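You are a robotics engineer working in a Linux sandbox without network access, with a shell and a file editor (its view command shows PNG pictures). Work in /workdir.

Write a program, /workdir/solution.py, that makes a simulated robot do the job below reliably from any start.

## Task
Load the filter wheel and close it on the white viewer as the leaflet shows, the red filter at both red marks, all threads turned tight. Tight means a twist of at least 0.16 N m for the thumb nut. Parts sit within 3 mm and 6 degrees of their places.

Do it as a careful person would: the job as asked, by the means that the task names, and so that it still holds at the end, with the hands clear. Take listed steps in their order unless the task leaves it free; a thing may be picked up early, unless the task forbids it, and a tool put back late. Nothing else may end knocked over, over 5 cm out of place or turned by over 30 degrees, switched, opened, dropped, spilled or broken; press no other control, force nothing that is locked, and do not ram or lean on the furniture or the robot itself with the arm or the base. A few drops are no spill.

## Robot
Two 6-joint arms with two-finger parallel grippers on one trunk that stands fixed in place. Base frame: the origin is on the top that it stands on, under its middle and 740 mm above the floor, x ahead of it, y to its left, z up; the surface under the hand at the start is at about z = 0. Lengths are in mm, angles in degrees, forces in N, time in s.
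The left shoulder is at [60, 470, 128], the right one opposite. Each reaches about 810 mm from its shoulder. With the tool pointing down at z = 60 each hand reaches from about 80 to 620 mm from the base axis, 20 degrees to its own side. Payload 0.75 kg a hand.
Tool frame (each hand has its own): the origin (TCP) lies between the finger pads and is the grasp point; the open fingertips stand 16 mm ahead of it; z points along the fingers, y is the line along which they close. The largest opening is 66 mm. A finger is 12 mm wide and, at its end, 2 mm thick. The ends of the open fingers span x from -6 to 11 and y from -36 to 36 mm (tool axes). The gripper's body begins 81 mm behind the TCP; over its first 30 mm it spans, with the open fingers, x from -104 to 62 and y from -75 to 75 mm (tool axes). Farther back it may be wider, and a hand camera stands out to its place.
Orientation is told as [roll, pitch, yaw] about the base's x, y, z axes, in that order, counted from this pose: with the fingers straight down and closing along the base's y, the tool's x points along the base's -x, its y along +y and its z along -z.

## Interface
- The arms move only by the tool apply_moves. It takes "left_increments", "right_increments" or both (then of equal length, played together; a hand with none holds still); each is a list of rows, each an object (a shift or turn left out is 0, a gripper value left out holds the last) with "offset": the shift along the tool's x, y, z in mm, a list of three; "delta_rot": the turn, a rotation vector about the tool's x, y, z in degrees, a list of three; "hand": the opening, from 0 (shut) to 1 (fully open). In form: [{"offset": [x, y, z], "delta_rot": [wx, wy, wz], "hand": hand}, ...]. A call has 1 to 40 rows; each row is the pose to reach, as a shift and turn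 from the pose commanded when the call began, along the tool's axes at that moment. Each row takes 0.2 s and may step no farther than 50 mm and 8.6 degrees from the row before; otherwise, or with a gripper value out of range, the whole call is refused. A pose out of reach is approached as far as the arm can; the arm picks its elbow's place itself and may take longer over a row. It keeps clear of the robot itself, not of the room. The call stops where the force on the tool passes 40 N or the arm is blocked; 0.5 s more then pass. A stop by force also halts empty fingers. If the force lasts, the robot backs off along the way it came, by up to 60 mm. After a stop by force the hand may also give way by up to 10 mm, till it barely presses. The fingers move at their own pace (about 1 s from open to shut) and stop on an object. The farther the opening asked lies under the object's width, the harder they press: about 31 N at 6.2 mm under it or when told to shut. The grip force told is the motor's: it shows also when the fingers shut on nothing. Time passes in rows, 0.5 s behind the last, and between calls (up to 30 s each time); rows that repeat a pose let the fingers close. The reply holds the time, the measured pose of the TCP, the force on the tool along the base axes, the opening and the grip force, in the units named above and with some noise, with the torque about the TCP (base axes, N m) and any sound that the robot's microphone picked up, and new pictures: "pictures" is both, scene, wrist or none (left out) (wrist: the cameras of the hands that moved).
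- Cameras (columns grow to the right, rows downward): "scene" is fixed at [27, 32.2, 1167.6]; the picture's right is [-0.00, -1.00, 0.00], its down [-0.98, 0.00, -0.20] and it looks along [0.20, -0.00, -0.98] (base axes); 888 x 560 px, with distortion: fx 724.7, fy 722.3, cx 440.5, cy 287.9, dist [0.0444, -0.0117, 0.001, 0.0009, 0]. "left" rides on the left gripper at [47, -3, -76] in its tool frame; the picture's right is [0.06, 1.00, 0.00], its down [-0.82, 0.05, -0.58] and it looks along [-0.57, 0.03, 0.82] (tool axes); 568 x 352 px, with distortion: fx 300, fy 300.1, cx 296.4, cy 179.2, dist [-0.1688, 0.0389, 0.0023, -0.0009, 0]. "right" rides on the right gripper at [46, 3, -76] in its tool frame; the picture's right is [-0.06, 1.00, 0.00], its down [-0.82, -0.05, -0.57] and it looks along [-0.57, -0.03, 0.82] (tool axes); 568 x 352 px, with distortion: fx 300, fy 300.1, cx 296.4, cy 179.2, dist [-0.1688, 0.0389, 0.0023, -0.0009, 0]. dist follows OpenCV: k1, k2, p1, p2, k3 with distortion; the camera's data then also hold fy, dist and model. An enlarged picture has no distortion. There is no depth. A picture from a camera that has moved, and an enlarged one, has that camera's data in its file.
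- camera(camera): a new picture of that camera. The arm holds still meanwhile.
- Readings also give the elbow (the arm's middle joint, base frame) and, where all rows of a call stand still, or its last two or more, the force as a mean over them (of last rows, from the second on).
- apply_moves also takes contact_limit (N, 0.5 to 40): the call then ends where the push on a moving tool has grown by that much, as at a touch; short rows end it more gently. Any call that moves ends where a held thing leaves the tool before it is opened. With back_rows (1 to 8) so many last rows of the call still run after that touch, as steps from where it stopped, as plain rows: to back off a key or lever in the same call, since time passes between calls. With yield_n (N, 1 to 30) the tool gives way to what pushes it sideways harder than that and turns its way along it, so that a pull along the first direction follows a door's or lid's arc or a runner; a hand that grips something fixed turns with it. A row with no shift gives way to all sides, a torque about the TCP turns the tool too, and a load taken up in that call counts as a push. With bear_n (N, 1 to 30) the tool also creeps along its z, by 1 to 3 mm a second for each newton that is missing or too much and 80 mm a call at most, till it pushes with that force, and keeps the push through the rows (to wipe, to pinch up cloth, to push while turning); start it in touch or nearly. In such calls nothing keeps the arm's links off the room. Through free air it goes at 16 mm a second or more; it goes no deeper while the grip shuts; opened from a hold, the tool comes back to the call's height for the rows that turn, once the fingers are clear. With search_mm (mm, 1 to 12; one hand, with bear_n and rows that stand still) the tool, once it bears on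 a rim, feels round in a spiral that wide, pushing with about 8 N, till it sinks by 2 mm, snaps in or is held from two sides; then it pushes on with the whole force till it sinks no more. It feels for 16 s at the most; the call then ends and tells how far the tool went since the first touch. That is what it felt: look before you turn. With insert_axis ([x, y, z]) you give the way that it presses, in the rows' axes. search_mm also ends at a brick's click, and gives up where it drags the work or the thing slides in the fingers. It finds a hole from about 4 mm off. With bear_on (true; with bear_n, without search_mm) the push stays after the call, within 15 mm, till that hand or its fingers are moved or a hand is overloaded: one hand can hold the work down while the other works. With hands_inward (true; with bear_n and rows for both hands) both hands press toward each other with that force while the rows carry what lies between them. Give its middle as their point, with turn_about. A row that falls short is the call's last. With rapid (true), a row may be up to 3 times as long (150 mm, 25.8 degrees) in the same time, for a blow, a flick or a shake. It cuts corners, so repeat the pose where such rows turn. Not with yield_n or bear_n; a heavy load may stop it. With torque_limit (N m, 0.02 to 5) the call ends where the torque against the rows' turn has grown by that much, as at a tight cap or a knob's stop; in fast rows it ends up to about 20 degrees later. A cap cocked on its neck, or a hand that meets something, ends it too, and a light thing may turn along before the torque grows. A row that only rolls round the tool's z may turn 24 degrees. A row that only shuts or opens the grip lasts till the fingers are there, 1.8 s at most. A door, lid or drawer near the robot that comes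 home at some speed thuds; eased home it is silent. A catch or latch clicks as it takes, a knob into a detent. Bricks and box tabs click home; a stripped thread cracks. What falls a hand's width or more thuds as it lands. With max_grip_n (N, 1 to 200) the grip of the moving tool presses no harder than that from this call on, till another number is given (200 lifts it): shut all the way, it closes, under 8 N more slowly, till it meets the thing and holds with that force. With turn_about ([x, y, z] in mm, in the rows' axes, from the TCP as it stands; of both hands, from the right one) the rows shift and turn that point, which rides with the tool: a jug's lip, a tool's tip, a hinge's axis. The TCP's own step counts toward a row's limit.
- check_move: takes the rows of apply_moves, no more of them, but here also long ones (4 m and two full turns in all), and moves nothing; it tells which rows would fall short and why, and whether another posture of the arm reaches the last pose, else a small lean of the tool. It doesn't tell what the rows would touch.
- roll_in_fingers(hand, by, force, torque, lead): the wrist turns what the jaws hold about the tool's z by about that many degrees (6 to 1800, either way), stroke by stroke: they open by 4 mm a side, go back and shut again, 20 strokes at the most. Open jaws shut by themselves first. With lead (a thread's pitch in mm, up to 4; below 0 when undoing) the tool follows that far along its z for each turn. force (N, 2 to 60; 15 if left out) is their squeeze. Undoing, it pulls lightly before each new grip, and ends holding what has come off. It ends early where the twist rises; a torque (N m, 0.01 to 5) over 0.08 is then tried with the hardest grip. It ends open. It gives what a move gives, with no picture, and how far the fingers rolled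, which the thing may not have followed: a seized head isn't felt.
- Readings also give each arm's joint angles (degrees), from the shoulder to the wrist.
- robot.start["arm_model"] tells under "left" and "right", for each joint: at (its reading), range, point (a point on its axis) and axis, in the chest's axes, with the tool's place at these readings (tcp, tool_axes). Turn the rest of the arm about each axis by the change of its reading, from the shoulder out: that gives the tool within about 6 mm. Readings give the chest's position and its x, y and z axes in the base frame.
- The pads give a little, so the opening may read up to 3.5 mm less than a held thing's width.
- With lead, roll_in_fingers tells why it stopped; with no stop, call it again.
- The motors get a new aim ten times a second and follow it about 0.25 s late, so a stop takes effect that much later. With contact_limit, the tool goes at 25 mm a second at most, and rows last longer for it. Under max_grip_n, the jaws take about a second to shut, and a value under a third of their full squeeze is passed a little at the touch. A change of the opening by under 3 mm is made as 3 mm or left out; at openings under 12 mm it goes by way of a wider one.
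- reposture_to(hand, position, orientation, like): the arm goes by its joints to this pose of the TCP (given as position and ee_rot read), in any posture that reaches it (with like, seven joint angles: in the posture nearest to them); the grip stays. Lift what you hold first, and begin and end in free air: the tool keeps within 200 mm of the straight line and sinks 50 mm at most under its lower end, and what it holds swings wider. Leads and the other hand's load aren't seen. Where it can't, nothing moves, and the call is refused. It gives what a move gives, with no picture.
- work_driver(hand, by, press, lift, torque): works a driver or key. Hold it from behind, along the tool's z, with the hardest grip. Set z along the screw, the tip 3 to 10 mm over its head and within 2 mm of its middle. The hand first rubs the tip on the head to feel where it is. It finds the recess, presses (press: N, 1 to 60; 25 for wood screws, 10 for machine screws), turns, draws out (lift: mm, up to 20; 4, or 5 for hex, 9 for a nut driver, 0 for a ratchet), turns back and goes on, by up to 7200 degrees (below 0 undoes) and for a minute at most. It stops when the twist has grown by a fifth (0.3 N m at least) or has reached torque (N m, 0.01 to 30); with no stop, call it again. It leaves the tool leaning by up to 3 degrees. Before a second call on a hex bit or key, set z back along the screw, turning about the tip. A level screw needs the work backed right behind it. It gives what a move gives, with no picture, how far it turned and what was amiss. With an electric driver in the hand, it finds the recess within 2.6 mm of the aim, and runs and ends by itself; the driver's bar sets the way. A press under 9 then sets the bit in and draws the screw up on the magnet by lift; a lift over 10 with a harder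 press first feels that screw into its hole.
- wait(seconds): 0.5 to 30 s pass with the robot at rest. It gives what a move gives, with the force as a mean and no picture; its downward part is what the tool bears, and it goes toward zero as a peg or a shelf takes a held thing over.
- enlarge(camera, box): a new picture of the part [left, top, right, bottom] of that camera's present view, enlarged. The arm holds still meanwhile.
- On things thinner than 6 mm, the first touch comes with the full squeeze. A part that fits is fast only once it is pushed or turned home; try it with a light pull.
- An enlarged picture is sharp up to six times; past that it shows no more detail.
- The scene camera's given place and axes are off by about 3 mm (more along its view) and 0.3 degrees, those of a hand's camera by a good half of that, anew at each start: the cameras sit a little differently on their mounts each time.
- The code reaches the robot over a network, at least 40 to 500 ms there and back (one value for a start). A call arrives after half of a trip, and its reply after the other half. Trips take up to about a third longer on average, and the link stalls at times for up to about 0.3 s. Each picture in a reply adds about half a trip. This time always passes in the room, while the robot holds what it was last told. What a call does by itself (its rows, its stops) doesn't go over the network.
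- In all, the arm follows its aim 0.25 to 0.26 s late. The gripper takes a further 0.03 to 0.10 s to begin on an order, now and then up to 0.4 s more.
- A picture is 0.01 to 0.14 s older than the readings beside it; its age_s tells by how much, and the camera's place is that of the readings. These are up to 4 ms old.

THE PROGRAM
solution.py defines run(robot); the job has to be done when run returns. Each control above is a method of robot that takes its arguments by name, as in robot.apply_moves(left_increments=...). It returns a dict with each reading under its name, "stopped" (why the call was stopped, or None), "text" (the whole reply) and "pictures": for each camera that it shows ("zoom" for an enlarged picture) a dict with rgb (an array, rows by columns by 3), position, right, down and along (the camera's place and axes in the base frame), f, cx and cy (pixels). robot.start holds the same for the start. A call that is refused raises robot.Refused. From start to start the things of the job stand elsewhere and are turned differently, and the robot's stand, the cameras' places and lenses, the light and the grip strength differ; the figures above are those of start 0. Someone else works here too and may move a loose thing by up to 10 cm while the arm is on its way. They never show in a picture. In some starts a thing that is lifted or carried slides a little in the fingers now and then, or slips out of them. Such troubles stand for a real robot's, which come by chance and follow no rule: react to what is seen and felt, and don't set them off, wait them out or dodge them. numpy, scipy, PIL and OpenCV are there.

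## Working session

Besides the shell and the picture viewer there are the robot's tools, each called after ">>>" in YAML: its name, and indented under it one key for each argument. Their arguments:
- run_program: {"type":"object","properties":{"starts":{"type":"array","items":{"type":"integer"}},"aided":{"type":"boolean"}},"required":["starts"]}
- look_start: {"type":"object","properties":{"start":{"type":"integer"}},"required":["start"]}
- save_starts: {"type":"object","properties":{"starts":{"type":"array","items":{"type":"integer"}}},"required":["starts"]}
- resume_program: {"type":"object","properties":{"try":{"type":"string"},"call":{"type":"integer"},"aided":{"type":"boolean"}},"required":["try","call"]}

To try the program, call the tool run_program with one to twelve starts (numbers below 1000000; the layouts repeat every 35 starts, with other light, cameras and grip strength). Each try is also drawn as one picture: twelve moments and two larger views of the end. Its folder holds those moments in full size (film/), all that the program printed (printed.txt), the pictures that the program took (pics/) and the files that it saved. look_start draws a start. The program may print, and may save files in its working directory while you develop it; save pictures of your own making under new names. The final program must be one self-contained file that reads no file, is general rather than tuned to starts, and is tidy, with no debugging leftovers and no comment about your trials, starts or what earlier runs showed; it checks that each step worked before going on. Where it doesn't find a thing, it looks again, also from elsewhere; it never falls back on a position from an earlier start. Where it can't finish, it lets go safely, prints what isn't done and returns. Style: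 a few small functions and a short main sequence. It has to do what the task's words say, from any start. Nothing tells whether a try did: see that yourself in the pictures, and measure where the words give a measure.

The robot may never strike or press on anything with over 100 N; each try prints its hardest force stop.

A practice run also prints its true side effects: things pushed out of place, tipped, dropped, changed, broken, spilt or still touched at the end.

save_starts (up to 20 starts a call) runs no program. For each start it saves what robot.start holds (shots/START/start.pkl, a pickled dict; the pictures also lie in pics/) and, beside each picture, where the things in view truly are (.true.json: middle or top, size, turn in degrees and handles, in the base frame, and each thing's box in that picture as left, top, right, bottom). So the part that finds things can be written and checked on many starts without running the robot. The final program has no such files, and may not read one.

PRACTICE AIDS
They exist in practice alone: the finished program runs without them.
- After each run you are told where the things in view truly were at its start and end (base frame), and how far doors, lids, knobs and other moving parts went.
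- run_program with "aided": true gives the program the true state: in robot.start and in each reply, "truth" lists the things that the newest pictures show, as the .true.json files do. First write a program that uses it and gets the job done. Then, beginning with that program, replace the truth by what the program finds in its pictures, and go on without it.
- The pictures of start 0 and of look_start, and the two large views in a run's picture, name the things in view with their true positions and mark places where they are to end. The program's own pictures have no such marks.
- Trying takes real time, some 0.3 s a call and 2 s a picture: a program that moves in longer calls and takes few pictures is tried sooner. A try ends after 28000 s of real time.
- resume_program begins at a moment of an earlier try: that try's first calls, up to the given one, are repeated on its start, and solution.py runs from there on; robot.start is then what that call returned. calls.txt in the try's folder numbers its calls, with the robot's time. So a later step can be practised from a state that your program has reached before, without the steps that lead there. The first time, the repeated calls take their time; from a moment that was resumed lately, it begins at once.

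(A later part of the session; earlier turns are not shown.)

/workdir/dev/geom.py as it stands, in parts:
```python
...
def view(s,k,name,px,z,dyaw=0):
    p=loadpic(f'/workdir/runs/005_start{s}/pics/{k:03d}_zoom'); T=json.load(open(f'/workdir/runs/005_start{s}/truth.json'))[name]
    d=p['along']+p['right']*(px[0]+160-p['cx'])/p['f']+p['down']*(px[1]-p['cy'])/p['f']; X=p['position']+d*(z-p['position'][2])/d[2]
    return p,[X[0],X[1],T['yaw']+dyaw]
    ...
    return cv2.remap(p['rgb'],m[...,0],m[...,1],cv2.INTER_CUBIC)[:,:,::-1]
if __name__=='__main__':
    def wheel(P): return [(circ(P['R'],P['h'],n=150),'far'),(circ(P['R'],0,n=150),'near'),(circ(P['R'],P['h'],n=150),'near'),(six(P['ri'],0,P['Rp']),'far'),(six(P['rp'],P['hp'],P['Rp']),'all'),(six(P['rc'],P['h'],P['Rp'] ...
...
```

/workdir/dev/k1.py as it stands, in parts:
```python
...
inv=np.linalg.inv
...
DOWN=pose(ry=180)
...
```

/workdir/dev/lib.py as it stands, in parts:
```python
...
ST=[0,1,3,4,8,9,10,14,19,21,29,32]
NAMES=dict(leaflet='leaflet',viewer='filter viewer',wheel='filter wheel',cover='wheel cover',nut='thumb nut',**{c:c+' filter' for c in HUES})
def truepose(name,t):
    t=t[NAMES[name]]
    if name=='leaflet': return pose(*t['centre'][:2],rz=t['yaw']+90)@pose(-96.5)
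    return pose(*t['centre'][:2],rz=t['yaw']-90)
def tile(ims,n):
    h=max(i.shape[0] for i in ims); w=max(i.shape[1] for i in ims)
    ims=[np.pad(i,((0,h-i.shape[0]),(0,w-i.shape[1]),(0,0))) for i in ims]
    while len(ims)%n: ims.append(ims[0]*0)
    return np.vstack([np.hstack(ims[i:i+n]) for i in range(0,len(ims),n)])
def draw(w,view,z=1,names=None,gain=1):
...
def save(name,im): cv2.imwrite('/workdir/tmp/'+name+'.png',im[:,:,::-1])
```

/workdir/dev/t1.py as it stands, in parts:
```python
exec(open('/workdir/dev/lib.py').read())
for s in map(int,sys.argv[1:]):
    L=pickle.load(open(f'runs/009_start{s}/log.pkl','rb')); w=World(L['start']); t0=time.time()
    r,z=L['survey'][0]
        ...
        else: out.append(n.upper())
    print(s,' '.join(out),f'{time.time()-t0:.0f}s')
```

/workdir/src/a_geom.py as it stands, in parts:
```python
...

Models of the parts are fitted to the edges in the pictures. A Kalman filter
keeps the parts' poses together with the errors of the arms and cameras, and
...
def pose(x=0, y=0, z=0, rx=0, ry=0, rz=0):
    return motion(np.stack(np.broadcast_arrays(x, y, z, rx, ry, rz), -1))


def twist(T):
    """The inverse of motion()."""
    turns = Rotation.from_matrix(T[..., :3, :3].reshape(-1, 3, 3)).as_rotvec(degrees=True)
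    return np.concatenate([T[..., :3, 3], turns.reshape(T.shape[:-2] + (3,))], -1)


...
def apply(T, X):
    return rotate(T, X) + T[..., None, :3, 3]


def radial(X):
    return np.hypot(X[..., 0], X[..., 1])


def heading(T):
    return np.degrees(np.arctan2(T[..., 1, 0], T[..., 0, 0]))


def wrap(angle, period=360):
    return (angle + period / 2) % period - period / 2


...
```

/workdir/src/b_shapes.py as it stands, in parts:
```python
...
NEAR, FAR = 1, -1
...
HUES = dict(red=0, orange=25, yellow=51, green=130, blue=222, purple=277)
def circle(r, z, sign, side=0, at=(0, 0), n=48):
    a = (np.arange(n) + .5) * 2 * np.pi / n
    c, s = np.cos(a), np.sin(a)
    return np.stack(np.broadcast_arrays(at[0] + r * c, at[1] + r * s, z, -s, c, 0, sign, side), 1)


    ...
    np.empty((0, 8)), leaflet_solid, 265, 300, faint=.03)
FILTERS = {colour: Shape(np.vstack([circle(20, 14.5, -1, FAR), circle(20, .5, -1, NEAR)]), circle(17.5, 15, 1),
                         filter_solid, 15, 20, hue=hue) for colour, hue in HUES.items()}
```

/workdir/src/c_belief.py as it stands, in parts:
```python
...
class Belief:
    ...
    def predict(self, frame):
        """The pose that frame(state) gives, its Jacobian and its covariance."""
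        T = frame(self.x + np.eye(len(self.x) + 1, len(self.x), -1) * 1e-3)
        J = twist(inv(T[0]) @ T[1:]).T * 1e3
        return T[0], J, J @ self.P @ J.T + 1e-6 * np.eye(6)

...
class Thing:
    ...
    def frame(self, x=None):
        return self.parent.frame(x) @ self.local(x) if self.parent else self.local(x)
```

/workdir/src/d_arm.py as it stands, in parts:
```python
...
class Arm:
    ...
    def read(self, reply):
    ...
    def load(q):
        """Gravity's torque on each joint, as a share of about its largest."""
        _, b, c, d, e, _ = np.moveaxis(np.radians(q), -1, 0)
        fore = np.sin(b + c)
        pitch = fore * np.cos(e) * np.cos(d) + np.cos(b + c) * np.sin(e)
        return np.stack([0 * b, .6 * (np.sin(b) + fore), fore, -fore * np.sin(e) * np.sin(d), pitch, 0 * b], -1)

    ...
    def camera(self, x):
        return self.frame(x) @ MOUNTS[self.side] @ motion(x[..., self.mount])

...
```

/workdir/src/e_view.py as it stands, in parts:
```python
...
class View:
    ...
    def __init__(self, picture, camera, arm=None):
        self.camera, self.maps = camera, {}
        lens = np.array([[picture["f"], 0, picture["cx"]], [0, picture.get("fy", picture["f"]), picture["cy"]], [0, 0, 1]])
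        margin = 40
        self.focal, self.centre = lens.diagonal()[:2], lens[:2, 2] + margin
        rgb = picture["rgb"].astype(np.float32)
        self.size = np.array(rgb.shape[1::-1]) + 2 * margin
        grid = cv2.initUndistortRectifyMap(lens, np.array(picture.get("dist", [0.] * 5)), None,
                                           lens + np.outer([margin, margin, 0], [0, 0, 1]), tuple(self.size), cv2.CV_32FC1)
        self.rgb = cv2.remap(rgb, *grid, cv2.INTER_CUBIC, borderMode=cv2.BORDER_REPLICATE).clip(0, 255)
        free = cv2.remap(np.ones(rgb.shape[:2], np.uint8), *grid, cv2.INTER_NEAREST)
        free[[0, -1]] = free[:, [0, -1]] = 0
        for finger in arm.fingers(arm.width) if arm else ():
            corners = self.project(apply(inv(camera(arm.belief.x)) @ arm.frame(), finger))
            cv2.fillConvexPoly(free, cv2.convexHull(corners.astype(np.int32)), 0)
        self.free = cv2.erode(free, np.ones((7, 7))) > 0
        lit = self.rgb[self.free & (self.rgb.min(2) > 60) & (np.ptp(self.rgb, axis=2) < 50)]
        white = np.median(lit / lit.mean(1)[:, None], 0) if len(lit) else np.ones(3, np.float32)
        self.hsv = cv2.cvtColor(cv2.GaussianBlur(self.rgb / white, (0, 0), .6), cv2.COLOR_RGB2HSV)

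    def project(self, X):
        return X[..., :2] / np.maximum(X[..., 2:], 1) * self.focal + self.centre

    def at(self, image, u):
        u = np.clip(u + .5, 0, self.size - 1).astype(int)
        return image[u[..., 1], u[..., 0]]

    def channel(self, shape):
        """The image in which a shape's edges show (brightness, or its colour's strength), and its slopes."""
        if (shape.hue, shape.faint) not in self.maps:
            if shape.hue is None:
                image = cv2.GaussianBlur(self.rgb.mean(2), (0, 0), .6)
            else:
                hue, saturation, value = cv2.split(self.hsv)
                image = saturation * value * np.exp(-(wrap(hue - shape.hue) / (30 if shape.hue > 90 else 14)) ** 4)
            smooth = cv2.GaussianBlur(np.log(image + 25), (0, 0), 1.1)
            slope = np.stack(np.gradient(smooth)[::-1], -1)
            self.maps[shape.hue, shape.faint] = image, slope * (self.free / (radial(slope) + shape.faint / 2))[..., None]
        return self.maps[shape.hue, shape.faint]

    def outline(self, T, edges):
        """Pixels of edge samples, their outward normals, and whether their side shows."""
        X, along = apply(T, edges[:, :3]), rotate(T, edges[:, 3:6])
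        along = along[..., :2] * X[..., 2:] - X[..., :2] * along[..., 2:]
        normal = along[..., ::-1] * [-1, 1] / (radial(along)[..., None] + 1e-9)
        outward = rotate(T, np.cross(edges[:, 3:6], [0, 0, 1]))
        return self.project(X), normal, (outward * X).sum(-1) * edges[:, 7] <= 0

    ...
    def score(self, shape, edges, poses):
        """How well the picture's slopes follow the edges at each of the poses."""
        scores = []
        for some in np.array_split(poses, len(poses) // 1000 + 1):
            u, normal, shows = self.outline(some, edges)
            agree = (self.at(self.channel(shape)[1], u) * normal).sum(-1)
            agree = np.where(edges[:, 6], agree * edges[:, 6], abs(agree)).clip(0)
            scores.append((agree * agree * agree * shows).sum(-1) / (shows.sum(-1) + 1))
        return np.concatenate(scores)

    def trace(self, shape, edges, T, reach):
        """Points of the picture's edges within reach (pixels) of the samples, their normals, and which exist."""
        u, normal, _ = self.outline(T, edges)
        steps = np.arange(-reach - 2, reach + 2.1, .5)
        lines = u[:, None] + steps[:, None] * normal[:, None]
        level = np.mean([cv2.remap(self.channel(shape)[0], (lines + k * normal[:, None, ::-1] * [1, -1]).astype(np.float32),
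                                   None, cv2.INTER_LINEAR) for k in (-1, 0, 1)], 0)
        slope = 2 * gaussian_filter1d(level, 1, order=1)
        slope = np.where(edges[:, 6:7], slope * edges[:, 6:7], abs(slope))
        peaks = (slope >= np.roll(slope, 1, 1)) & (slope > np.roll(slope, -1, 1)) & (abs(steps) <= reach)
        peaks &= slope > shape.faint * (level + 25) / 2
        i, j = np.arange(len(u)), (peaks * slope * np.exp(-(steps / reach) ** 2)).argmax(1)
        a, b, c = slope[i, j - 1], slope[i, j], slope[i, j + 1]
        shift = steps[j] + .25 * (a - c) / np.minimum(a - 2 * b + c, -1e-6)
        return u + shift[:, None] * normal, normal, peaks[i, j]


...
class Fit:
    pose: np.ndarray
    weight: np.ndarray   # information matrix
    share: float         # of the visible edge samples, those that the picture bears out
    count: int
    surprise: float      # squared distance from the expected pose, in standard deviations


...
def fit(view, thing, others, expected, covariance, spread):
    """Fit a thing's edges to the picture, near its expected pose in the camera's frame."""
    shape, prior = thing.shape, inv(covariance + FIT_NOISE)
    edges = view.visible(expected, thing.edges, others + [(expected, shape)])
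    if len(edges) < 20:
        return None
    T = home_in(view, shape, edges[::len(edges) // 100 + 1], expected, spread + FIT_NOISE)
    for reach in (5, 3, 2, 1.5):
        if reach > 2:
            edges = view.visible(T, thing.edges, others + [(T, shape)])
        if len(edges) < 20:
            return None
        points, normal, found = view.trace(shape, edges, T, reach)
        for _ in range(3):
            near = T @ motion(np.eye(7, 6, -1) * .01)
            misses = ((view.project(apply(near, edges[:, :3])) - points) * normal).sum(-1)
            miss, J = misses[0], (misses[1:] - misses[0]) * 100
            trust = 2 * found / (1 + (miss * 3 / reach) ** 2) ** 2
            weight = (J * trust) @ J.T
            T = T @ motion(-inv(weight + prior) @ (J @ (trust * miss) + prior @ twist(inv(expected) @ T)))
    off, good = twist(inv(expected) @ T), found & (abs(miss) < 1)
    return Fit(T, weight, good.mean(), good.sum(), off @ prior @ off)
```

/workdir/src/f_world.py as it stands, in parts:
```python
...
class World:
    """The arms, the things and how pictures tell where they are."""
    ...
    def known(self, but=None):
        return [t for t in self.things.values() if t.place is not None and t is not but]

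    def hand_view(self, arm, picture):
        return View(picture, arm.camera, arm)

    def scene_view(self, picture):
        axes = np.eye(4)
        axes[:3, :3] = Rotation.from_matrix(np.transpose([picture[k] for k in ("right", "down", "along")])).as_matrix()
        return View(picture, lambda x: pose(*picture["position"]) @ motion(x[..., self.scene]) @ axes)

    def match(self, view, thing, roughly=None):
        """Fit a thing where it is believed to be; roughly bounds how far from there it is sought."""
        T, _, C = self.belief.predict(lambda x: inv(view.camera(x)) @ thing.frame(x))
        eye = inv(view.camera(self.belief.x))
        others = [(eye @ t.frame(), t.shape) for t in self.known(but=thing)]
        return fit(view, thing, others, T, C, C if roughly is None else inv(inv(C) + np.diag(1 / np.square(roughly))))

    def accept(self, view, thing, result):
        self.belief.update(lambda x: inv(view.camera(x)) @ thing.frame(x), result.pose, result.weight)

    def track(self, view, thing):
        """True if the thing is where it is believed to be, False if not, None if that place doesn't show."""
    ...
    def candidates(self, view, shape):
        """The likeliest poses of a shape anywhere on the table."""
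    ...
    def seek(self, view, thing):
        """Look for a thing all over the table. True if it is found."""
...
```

```bash
cd /workdir; cat > dev/t2.py <<'E'
exec(open('/workdir/dev/lib.py').read())
def replay(s,verbose=False):
    L=pickle.load(open(f'runs/009_start{s}/log.pkl','rb')); w=World(L['start']); t0=time.time()
    A={a.side:a for a in w.arms}
    r,z=L['survey'][0]
    for a in w.arms: a.read(r)
    for i,p in enumerate([r['pictures']['scene']]+z):
        v=w.scene_view(p)
        for n,t in w.things.items():
            if t.place is not None: w.track(v,t)
            elif (i==0)==(n=='leaflet'): w.seek(v,t)
    seq=[(sd,None,r) for r,_ in L['survey'][1:] for sd in A]+L['cal']; ims=[]; rec=[]
    for sd,nm,r in seq:
        for a in w.arms: a.read(r)
        v=w.hand_view(A[sd],r['pictures'][sd]); out=[]
        for n,t in w.things.items():
            if t.place is None:
                if w.seek(v,t): out.append(f'+{n}')
                continue
            T,_,C=w.belief.predict(lambda x: inv(v.camera(x))@t.frame(x))
            f=w.match(v,t)
            if f is None: continue
            ok=f.share>=.55 and f.surprise<40
            d=twist(inv(T)@f.pose)
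            out.append(f"{'' if ok else '!'}{n[:3]} {f.share:.2f} {f.surprise:.0f}"+(f" {d[:5].round(1)}" if NAMES[n]==nm else ''))
            if ok:
                w.accept(v,t,f); rec.append((sd,n,A[sd].q,f.pose,f.weight,f.surprise,f.share,nm))
        if verbose: print(sd[0],' | '.join(out))
        ims.append(draw(w,v))
    err={n:twist(inv(truepose(n,L['truth']))@t.frame())[:2].round(0) for n,t in w.things.items() if t.place is not None}
    print(s,f'{time.time()-t0:.0f}s',' '.join(f'{n[:3]}:{radial(e):.0f}' for n,e in err.items()),[n for n in w.things if n not in err])
    if verbose:
        for a in w.arms: print(w.belief.x[a.offsets],w.belief.x[a.flex],w.belief.x[a.mount])
    pickle.dump(rec,open(f'tmp/rec{s}.pkl','wb'))
    return ims
if __name__=='__main__':
    for s in map(int,sys.argv[1:]): ims=replay(s,len(sys.argv)==2)
    save('a',tile([ims[i] for i in (0,3,5,6,9,11,13,17,19) if i<len(ims)],3))
E
python3 dev/t2.py 0
```

```text
l whe 1.00 1 | !yel 0.54 0 | blu 0.67 5
r red 0.73 1 | !ora 0.50 6 | gre 0.60 3
l whe 1.00 7 | !yel 0.43 1 | blu 0.64 0
r cov 0.88 1 | red 0.58 1 | !ora 0.50 2 | !pur 0.54 1
l vie 0.91 2 [-4.2  0.1 -2.6  0.1  0.1] | cov 0.96 1 | nut 1.00 2
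l vie 1.00 1 [-0.2 -0.1 -0.2  0.2  0.1] | cov 0.97 1 | nut 1.00 4
l vie 0.88 2 [-2.1  1.   0.8  0.2  0.3] | whe 1.00 3 | gre 0.73 6 | nut 1.00 0
l vie 0.99 2 [ 0.6 -0.7 -1.2 -0.1  0.2] | whe 1.00 0 | cov 1.00 0 | red 0.69 3 | ora 0.72 1 | gre 0.66 1 | pur 0.61 0 | nut 0.78 0
l whe 1.00 2 [-0.8  1.2  0.1  0.1 -0.1] | nut 1.00 0
l whe 0.97 2 [ 0.8 -0.   0.4 -0.1 -0.1] | blu 0.74 1
l !vie 0.45 2 | whe 1.00 1 [-0.1 -0.1  0.2 -0.  -0.3]
l lea 0.83 2 | whe 0.97 5 [-0.6  1.  -0.6  0.3 -0.1] | nut 0.84 5
r vie 0.91 3 [-4.4  0.4 -2.3  0.2  0.4] | whe 0.96 0 | !blu 0.44 1 | nut 1.00 0
r vie 0.97 3 [ 0.7  1.1  0.6  0.  -0.1] | whe 1.00 0 | !blu 0.33 4 | nut 1.00 0
r vie 0.80 2 [ 0.1 -1.3  1.  -0.1  0.2] | whe 0.97 1 | gre 0.68 3
r vie 0.88 1 [-0.1  0.   0.5 -0.3  0.1] | whe 1.00 0 | gre 0.69 2 | nut 1.00 0
r cov 0.82 1 [-0.9  0.3  0.5 -0.   0. ] | gre 0.95 1
r vie 1.00 3 | cov 0.89 2 [-0.2 -0.   0.5 -0.1  0.3]
r cov 0.85 1 [-0.3  0.5  0.1 -0.   0. ]
r cov 0.91 1 [-0.3 -0.1  0.4 -0.  -0.1]
0 19s lea:4 vie:4 whe:7 cov:4 red:3 ora:2 yel:8 gre:4 blu:7 pur:4 nut:5 []
[ 0.75 -0.11  0.   -0.99  2.4   1.28] [-0.   -0.08 -0.01  0.01  0.1  -0.  ] [ 1.54  0.14  0.39  0.08 -0.01 -0.02]
[ 0.32  0.03  0.08 -0.21  0.4   0.95] [-0.   -0.13  0.04  0.04  0.1  -0.  ] [ 0.13 -0.4  -0.01 -0.05 -0.05 -0.02]
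```

View /workdir/tmp/a.png

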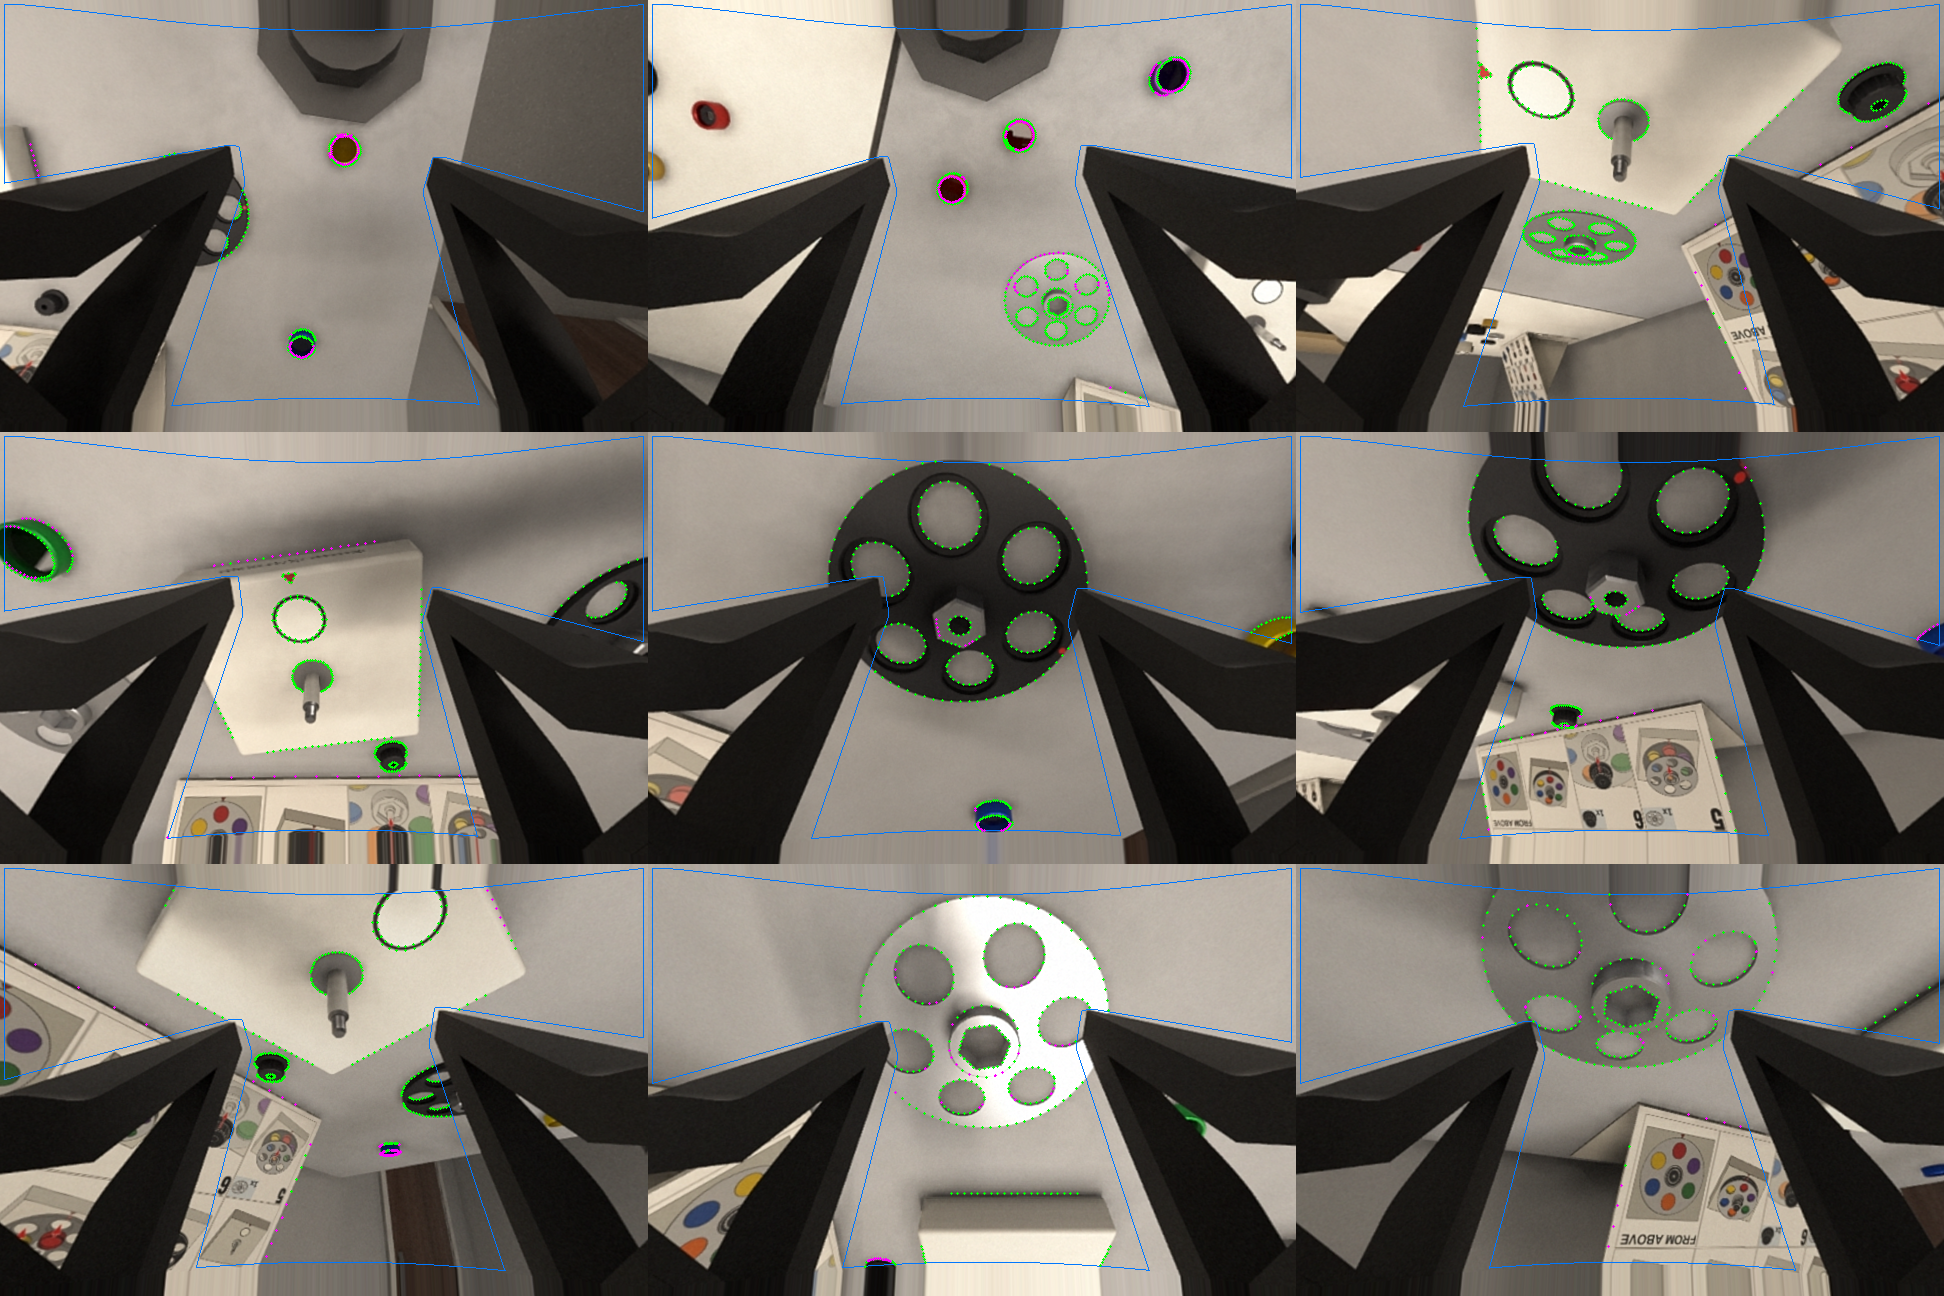

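```bash
cd /workdir; python3 dev/t2.py 1 3 4 8 9 10 14 19 21 29 32; cat > dev/v4.py <<'E'
exec(open('/workdir/dev/lib.py').read())
rows=[]
for col in ('red','yellow','green','blue'):
    best=[]
    for s in ST:
        L=pickle.load(open(f'runs/009_start{s}/log.pkl','rb'))
        for sd,n,r in L['cal']:
            hsv=cv2.cvtColor(r['pictures'][sd]['rgb'].astype(np.float32),cv2.COLOR_RGB2HSV)
            m=((hsv[...,1]*hsv[...,2]>45)&(hsv[...,1]>.55)&(abs(wrap(hsv[...,0]-HUES[col]))<14)).astype(np.uint8)
            k,lab,st,_=cv2.connectedComponentsWithStats(m)
            for x,y,w,h,a in st[1:]:
                if x>12 and y>12 and x+w<556 and y+h<340 and .6<w/h<1.5 and a<.8*w*h: best.append((w*h,x,y,w,h,r['pictures'][sd]['rgb']))
    best.sort(key=lambda b:-b[0])
    for _,x,y,w,h,im in best[:2]:
        c=im[y-10:y+h+10,x-10:x+w+10].astype(float); g=lambda a:np.dstack([a]*3)
        rows+=[cv2.resize(a.clip(0,255).astype(np.uint8),(180,180),interpolation=cv2.INTER_CUBIC) for a in (c,g(c.mean(2)*1.4),g(np.ptp(c,axis=2)*1.6),g(c.max(2)*1.2))]
save('a',tile(rows,8))
E
python3 dev/v4.py
```

```text
1 21s lea:6 vie:6 whe:7 cov:4 red:3 ora:4 yel:7 gre:5 blu:8 pur:5 nut:5 []
3 22s lea:21 vie:4 whe:8 cov:2 red:2 ora:4 yel:8 gre:2 blu:10 pur:1 nut:5 []
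4 18s lea:7 vie:4 whe:4 cov:4 red:4 ora:4 yel:5 gre:4 blu:4 pur:4 nut:4 []
8 30s lea:18 vie:1 whe:3 cov:1 red:3 ora:1 gre:1 blu:6 pur:3 nut:3 ['yellow']
9 34s lea:8 vie:7 whe:8 cov:9 red:7 ora:7 yel:8 gre:9 blu:8 pur:8 nut:8 []
10 29s lea:11 vie:5 whe:7 cov:4 red:2 yel:8 gre:3 blu:8 pur:3 nut:6 ['orange']
14 37s lea:4 vie:5 whe:6 cov:4 red:2 ora:2 yel:7 gre:4 blu:7 pur:5 nut:5 []
19 33s lea:10 vie:3 whe:2 cov:4 red:4 ora:5 yel:3 gre:3 blu:4 pur:3 nut:3 []
21 37s lea:17 vie:2 whe:1 cov:3 red:3 ora:3 yel:2 gre:3 blu:1 nut:1 ['purple']
29 26s vie:7 whe:5 cov:526 red:5 ora:7 yel:7 gre:6 blu:10 pur:6 nut:6 ['leaflet']
32 21s lea:11 vie:5 whe:4 cov:8 red:10 ora:10 yel:3 gre:6 blu:2 pur:7 nut:4 []
```

View /workdir/tmp/a.png

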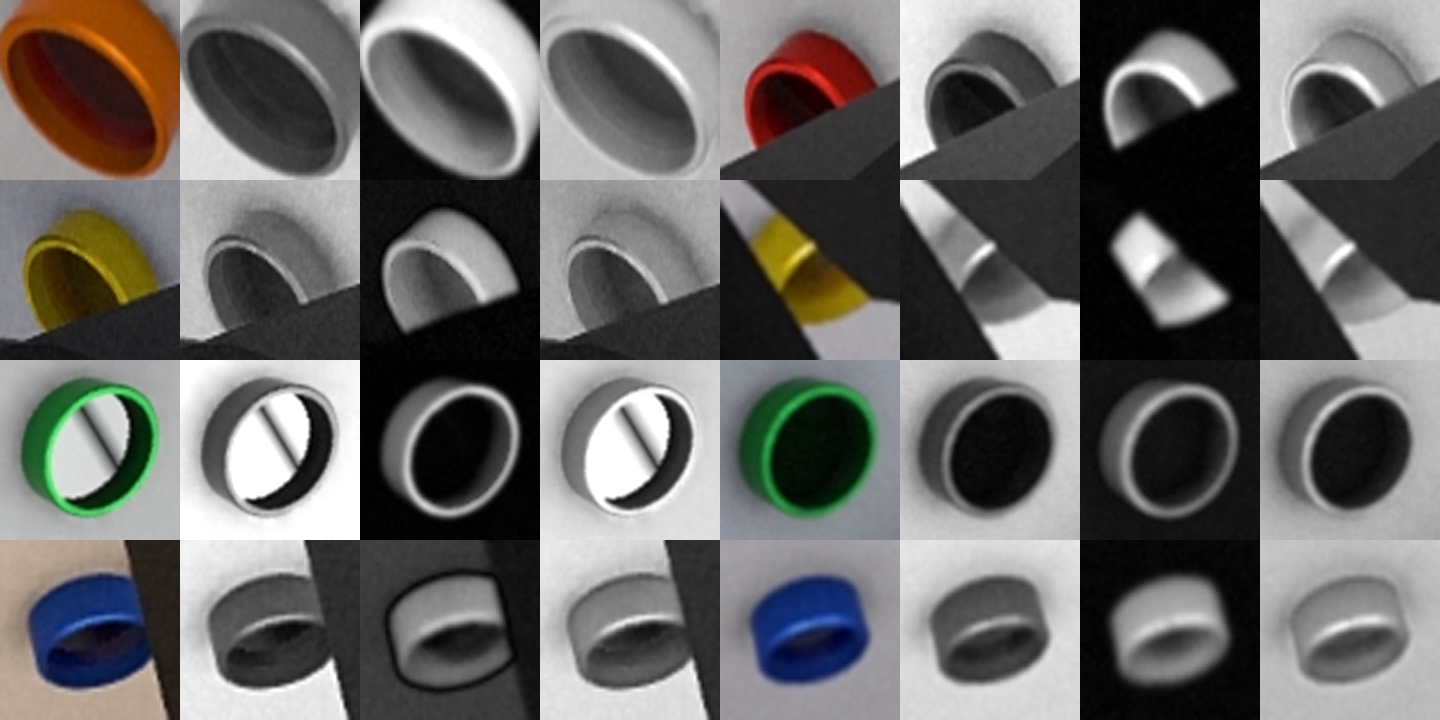

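```bash
cd /workdir; df -h . | tail -1; python3 - <<'E'
import re
s=open('src/e_view.py').read()
a=s.index("        lit = self.rgb["); b=s.index("    def project")
s=s[:a]+'''        self.rgb = cv2.GaussianBlur(self.rgb, (0, 0), .6)
        lit = self.rgb[self.free & (self.rgb.min(2) > 60) & (np.ptp(self.rgb, axis=2) < 50)]
        white = np.median(lit / lit.mean(1)[:, None], 0) if len(lit) else np.ones(3, np.float32)
        self.hsv = cv2.cvtColor(self.rgb / white, cv2.COLOR_RGB2HSV)

'''+s[b:]
a=s.index("    def channel("); b=s.index("    def outline")
s=s[:a]+'''    def tint(self, hue, u=None):
        """The strength of a colour, in the whole picture or at the pixels u."""
        hsv = self.hsv if u is None else self.at(self.hsv, u)
        return hsv[..., 1] * hsv[..., 2] * np.exp(-(wrap(hsv[..., 0] - hue) / (30 if hue > 90 else 14)) ** 4)

    def slopes(self, shape):
        """The direction in which brightness, or the shape's colour, grows at each pixel."""
        key = shape.hue, shape.faint
        if key not in self.maps:
            image = self.rgb.mean(2) if shape.hue is None else self.tint(shape.hue)
            slope = np.stack(np.gradient(cv2.GaussianBlur(np.log(image + 25), (0, 0), 1.1))[::-1], -1)
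            self.maps[key] = slope * (self.free / (radial(slope) + shape.faint / 2))[..., None]
        return self.maps[key]

'''+s[b:]
s=s.replace("self.at(self.channel(shape)[1], u)","self.at(self.slopes(shape), u)")
a=s.index("        level = np.mean("); b=s.index("        i, j = np.arange")
s=s[:a]+'''        sideways = normal[:, None, ::-1] * [1, -1]
        level = np.mean([cv2.remap(self.rgb, (lines + k * sideways).astype(np.float32), None, cv2.INTER_LINEAR)
                         for k in (-1, 0, 1)], 0)
        slope = 2 * gaussian_filter1d(level, 1, axis=1, order=1)
        slope = np.where(edges[:, 6:7], slope.mean(2) * edges[:, 6:7], np.sqrt((slope ** 2).mean(2)))
        peaks = (slope >= np.roll(slope, 1, 1)) & (slope > np.roll(slope, -1, 1)) & (abs(steps) <= reach)
        peaks &= slope > shape.faint * (level.mean(2) + 25) / 2
        if shape.hue is not None:
            peaks &= self.tint(shape.hue, lines) > 10
'''+s[b:]
s=s.replace("""    count: int
""","""    count: int
    score: float
""").replace("good.sum(), off @","good.sum(), view.score(shape, edges, T[None])[0], off @")
open('src/e_view.py','w').write(s)
s=open('src/b_shapes.py').read()
s=s.replace("circle(20, 14.5, -1, FAR), circle(20, .5, -1, NEAR)]), circle(17.5, 15, 1),","circle(20, 14.5, 0, FAR), circle(20, .5, 0, NEAR)]), circle(17.5, 15, 1),").replace("filter_solid, 15, 20, hue=hue)","filter_solid, 15, 20, faint=.06, hue=hue)")
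open('src/b_shapes.py','w').write(s)
s=open('dev/t2.py').read()
s=s.replace("{f.share:.2f} {f.surprise:.0f}\"+(f\" {d[:5].round(1)}\" if NAMES[n]==nm else '')","{f.share:.2f} {f.score:.2f}\"").replace("f.surprise,f.share,nm)","f.surprise,f.share,nm,f.score)")
open('dev/t2.py','w').write(s)
E
python3 dev/t2.py 0 | head -12
cat > dev/t3.py <<'E'
exec(open('/workdir/dev/lib.py').read())
# share/score of true and false candidates in every survey picture
res={}
for s in map(int,sys.argv[1:]):
    L=pickle.load(open(f'runs/009_start{s}/log.pkl','rb')); w=World(L['start']); A={a.side:a for a in w.arms}
    r,z=L['survey'][0]; seq=[(None,r,p) for p in [r['pictures']['scene']]+z]+[(sd,r,r['pictures'][sd]) for r,_ in L['survey'] for sd in A]+[(sd,r,r['pictures'][sd]) for sd,_,r in L['cal'][::4]]
    for sd,r,p in seq:
        for a in w.arms: a.read(r)
        v=w.hand_view(A[sd],p) if sd else w.scene_view(p)
        for n,t in w.things.items():
            for place in w.candidates(v,t.shape):
                t.put(None,place,ANYWHERE); size=2+t.shape.radius/25
                f=w.match(v,t,(size,size,99,99,99,4))
                if f is None or f.surprise>25: continue
                T=v.camera(w.belief.x)@f.pose; d=twist(inv(truepose(n,L['truth']))@T)
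                ok=radial(d)<45 and (n!='viewer' or abs(d[5])<15)
                res.setdefault((n if n not in HUES else 'filter',bool(ok)),[]).append((f.share,f.score,f.count/len(t.edges),sd is not None,s,*T[:2,3]))
            t.place=None
pickle.dump(res,open(f'tmp/t3_{sys.argv[1]}.pkl','wb'))
E
(python3 dev/t3.py 0 1 3 4 8 9 & python3 dev/t3.py 10 14 19 21 29 32; wait); python3 - <<'E'
import pickle,numpy as np
np.set_printoptions(precision=2,suppress=True,linewidth=170)
R={}
for f in (0,10):
    for k,v in pickle.load(open(f'/workdir/tmp/t3_{f}.pkl','rb')).items(): R.setdefault(k,[]).extend(v)
for n in ('leaflet','viewer','wheel','cover','filter','nut'):
    T=np.array(R[n,True]); F=np.array(R[n,False]); T=T[T[:,0]>.6]
    print(n,len(T),'true share',np.percentile(T[:,0],[10,25,50]),'score',np.percentile(T[:,1],[10,25,50]),'cnt',np.percentile(T[:,2],[10,25,50]))
    F=F[F[:,2]>.25]; print(F[np.argsort(-F[:,0]*F[:,1])[:4]])
E
```

```text
/dev/vda        252G  2.2G   80G   3% /
l whe 1.00 0.67 | yel 1.00 0.32 | blu 0.73 0.49
r red 0.80 0.51 | ora 0.80 0.56 | gre 0.77 0.50
l whe 1.00 0.72 | yel 0.95 0.36 | blu 0.77 0.49
r cov 0.87 0.46 | red 0.76 0.49 | ora 0.82 0.56 | pur 0.77 0.52
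l vie 0.91 0.61 | cov 0.97 0.72 | nut 1.00 0.60
l vie 1.00 0.67 | cov 0.97 0.73 | nut 1.00 0.60
l vie 0.88 0.64 | whe 1.00 0.75 | gre 0.77 0.57 | nut 1.00 0.60
l vie 0.99 0.61 | whe 1.00 0.64 | cov 1.00 0.63 | red 0.89 0.45 | ora 0.87 0.41 | gre 0.90 0.44 | pur 0.93 0.42 | nut 0.78 0.38
l whe 1.00 0.71 | nut 1.00 0.59
l whe 0.97 0.71 | blu 0.88 0.49
l !vie 0.50 0.60 | whe 1.00 0.71
l lea 0.83 0.66 | whe 0.96 0.70 | nut 0.86 0.52
Still running in the background as job /tmp/bash_jobs.1000/d8f8fedeae2a (pid 2310).
```

```bash
cd /workdir; mkdir -p wip; cat > wip/g_plan.py <<'E'


# ------------------------------------------------------------------ planning

@dataclass
class Handling:
    height: float        # of the fingertips over the part's bottom
    width: float         # between the fingers
    grip_step: int       # turn between the ways to grip it
    seat_step: int       # turn between the ways it fits
    entry: float         # height over its seat at which it meets its guide
    tilts: tuple = (0, 5, 10, 15, 20, 25, 30)


HANDLING = dict(wheel=Handling(14, 28, 60, 360, 46), cover=Handling(7, 44, 10, 60, 12),
                nut=Handling(6.5, 30, 10, 10, 0, (0,)), **{colour: Handling(7, 40, 10, 10, 6) for colour in HUES})
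CARRY = 108          # height of the fingertips, or of a held part's bottom, that clears the viewer's post
TUCKED = np.array([0, -5, 95, 0, 85, 0])


def grip_pose(height, yaw, tilt):
    """The tool's pose in a part's frame; tilt leans the fingertips toward the direction yaw."""
    return pose(z=height, rz=yaw) @ pose(ry=-tilt) @ DOWN @ pose(z=-16)


def raised(tool, rise, back=0):
    T = tool.copy()
    T[..., :3, 3] += np.cross([0, 0, back], tool[..., :3, 1]) + np.multiply.outer(rise, [0, 0, 1])
    return T


def hand_points(width):
    """Points on the hand in the tool frame, and the room that each should have."""
    points = [[x * (6 + .25 * s), y * (width / 2 + 2 + .42 * s), 16 - s, 1 + .2 * s]
              for s in (0, 8, 20, 35, 60) for x in (-1, 1) for y in (-1, 1)]
    points += [[x, y, z, 15] for x in (-104, -20, 62) for y in (-75, 0, 75) for z in (-81, -150)]
    return np.array(points)[:, :3], np.array(points)[:, 3]


def room(world, X, but=()):
    """How far the points X are from the camera's stand, the arms' feet and the things."""
    def from_block(P, half, radius, top):
        return np.maximum(radial((abs(P[..., :2]) - half).clip(0)) - radius, P[..., 2] - top)

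    gaps = [from_block(X, 0, 52, 70), from_block(X, 0, 32, 900)]
    for arm in world.arms:
        gaps += [from_block(X - arm.base, 0, 105, -105), from_block(X - arm.base, 0, 55, 40)]
    for thing in world.known():
        if thing not in but and not thing.held():
            P = apply(inv(thing.frame()), X)
            gaps += [from_block(P, *block) for block in thing.shape.blocks]
            if thing.shape is LEAFLET:
                gaps.append(np.max([.45 * P[..., 2] - .89 * P[..., 0], abs(P[..., 1]) - 210, P[..., 2] - 265], 0) - 8)
    return np.min(gaps, 0)


def strain(arm, tool):
    """The cost of an arm's posture at these tool poses; endless where it can't get there."""
    q = arm.aim(tool)
    spare = np.minimum(q - LOWEST, HIGHEST - q).min(-1)
    return np.where(spare > 0, np.exp(-spare / 12) * 6 + (q[..., 5] / 120) ** 2 + (q[..., 3] / 40) ** 2, np.inf)


def grip_costs(world, arm, thing, frame):
    """Costs of holding a thing at a pose, by tilt and by yaw in steps of ten degrees."""
    how = HANDLING[thing.name]
    tool = frame @ grip_pose(how.height, np.arange(36) * 10, np.array(how.tilts)[:, None])
    points, wanted = hand_points(how.width + 12)
    gap = (room(world, apply(tool, points), but=[thing]) - wanted).min(-1)
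    high = raised(tool, max(CARRY - frame[2, 3], 25))
    return np.maximum(strain(arm, tool), strain(arm, high)) + np.exp(-gap / 2).clip(0, 1e3) * 2


def plan(world, thing, start, seat):
    """The best way to take a thing from start to seat: cost, arm, grip, and turn at the seat."""
    how = HANDLING[thing.name]
    grips, turns = np.arange(0, 36, how.grip_step // 10), np.arange(0, 36, how.seat_step // 10)
    ways = []
    for arm in world.arms:
        take, leave = (grip_costs(world, arm, thing, frame) for frame in (start, seat))
        costs = take[:, grips, None] + leave[:, (grips[:, None] + turns) % 36] + (np.array(how.tilts) / 15)[:, None, None] ** 2
        tilt, grip, turn = np.unravel_index(costs.argmin(), costs.shape)
        ways.append((costs.min(), arm, grip_pose(how.height, grips[grip] * 10, how.tilts[tilt]), pose(rz=turns[turn] * 10)))
    return min(ways, key=lambda way: way[0])


def waystation(world, thing, seat):
    """A free place on the table over which a thing gets to a seat that one grip doesn't reach."""
    spots = np.mgrid[60:480:60, -360:361:60, 0:1].reshape(3, -1).T
    spots = spots[room(world, spots, but=[thing]) > thing.shape.radius + 25]
    spots = spots[np.argsort(radial(spots - [150, thing.frame()[1, 3] / 2, 0]))[:10]]
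    places = [pose(*spot, rz=heading(seat) + turn) for spot in spots for turn in ((0, 90, -90) if thing.shape is WHEEL else (0,))]
    anyhow = replace(HANDLING[thing.name], tilts=Handling.tilts)
    return min(places, key=lambda place: plan(world, thing, thing.frame(), place)[0] + plan(world, thing, place, seat)[0])
E
cat /tmp/bash_jobs.1000/d8f8fedeae2a/stdout | tail -32
```

```text
/dev/vda        252G  2.2G   80G   3% /
l whe 1.00 0.67 | yel 1.00 0.32 | blu 0.73 0.49
r red 0.80 0.51 | ora 0.80 0.56 | gre 0.77 0.50
l whe 1.00 0.72 | yel 0.95 0.36 | blu 0.77 0.49
r cov 0.87 0.46 | red 0.76 0.49 | ora 0.82 0.56 | pur 0.77 0.52
l vie 0.91 0.61 | cov 0.97 0.72 | nut 1.00 0.60
l vie 1.00 0.67 | cov 0.97 0.73 | nut 1.00 0.60
l vie 0.88 0.64 | whe 1.00 0.75 | gre 0.77 0.57 | nut 1.00 0.60
l vie 0.99 0.61 | whe 1.00 0.64 | cov 1.00 0.63 | red 0.89 0.45 | ora 0.87 0.41 | gre 0.90 0.44 | pur 0.93 0.42 | nut 0.78 0.38
l whe 1.00 0.71 | nut 1.00 0.59
l whe 0.97 0.71 | blu 0.88 0.49
l !vie 0.50 0.60 | whe 1.00 0.71
l lea 0.83 0.66 | whe 0.96 0.70 | nut 0.86 0.52
```

```bash
cat /tmp/bash_jobs.1000/d8f8fedeae2a/stdout | tail -30
```

```text
l lea 0.83 0.66 | whe 0.96 0.70 | nut 0.86 0.52
leaflet 66 true share [0.67 0.71 0.75] score [0.52 0.55 0.6 ] cnt [0.35 0.42 0.71]
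[[   0.8     0.53    0.33    0.     14.    509.22 -113.46]
 [   0.81    0.51    0.54    1.      8.    602.28  286.59]
 [   0.79    0.47    0.56    1.      8.    605.98  294.66]
 [   0.71    0.47    0.35    0.     14.    520.93   -2.35]]
viewer 70 true share [0.77 0.87 0.92] score [0.48 0.55 0.62] cnt [0.31 0.4  0.47]
[[  0.86   0.54   0.43   1.     8.   359.27 -64.17]
 [  0.53   0.33   0.27   1.    29.   130.97 354.35]
 [  0.53   0.28   0.27   1.    10.   319.25 313.16]
 [  0.44   0.29   0.25   0.     4.   353.79 235.21]]
wheel 131 true share [0.86 0.95 0.97] score [0.65 0.68 0.71] cnt [0.23 0.29 0.37]
[[   0.7     0.34    0.27    0.      4.    359.21 -219.07]
 [   0.65    0.3     0.25    0.      4.    356.63 -217.26]
 [   0.72    0.23    0.29    0.      8.    371.07 -262.43]]
cover 85 true share [0.8  0.85 0.9 ] score [0.44 0.47 0.57] cnt [0.34 0.41 0.46]
[[  0.88   0.81   0.4    1.     9.   216.22 277.9 ]
 [  0.87   0.81   0.4    1.     9.   216.23 277.91]
 [  0.85   0.83   0.45   0.     0.   319.51 289.09]
 [  0.84   0.83   0.44   0.     0.   319.5  289.09]]
filter 716 true share [0.74 0.79 0.86] score [0.4  0.45 0.52] cnt [0.46 0.51 0.57]
[[   1.      0.62    0.3     1.     29.    175.51   79.12]
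 [   0.94    0.44    0.31    1.      1.    391.51 -535.08]
 [   0.97    0.43    0.65    1.     21.    439.84 -520.1 ]
 [   0.94    0.44    0.31    1.      1.    393.32 -544.14]]
nut 70 true share [0.88 0.95 1.  ] score [0.53 0.57 0.6 ] cnt [0.3  0.41 0.44]
[[   1.      0.6     0.34    1.     14.    587.81  315.51]
 [   1.      0.54    0.46    1.      9.    451.5    47.04]
 [   0.87    0.57    0.39    0.     21.    110.04 -118.57]
 [   0.84    0.55    0.38    0.      3.    155.28 -128.63]]
```

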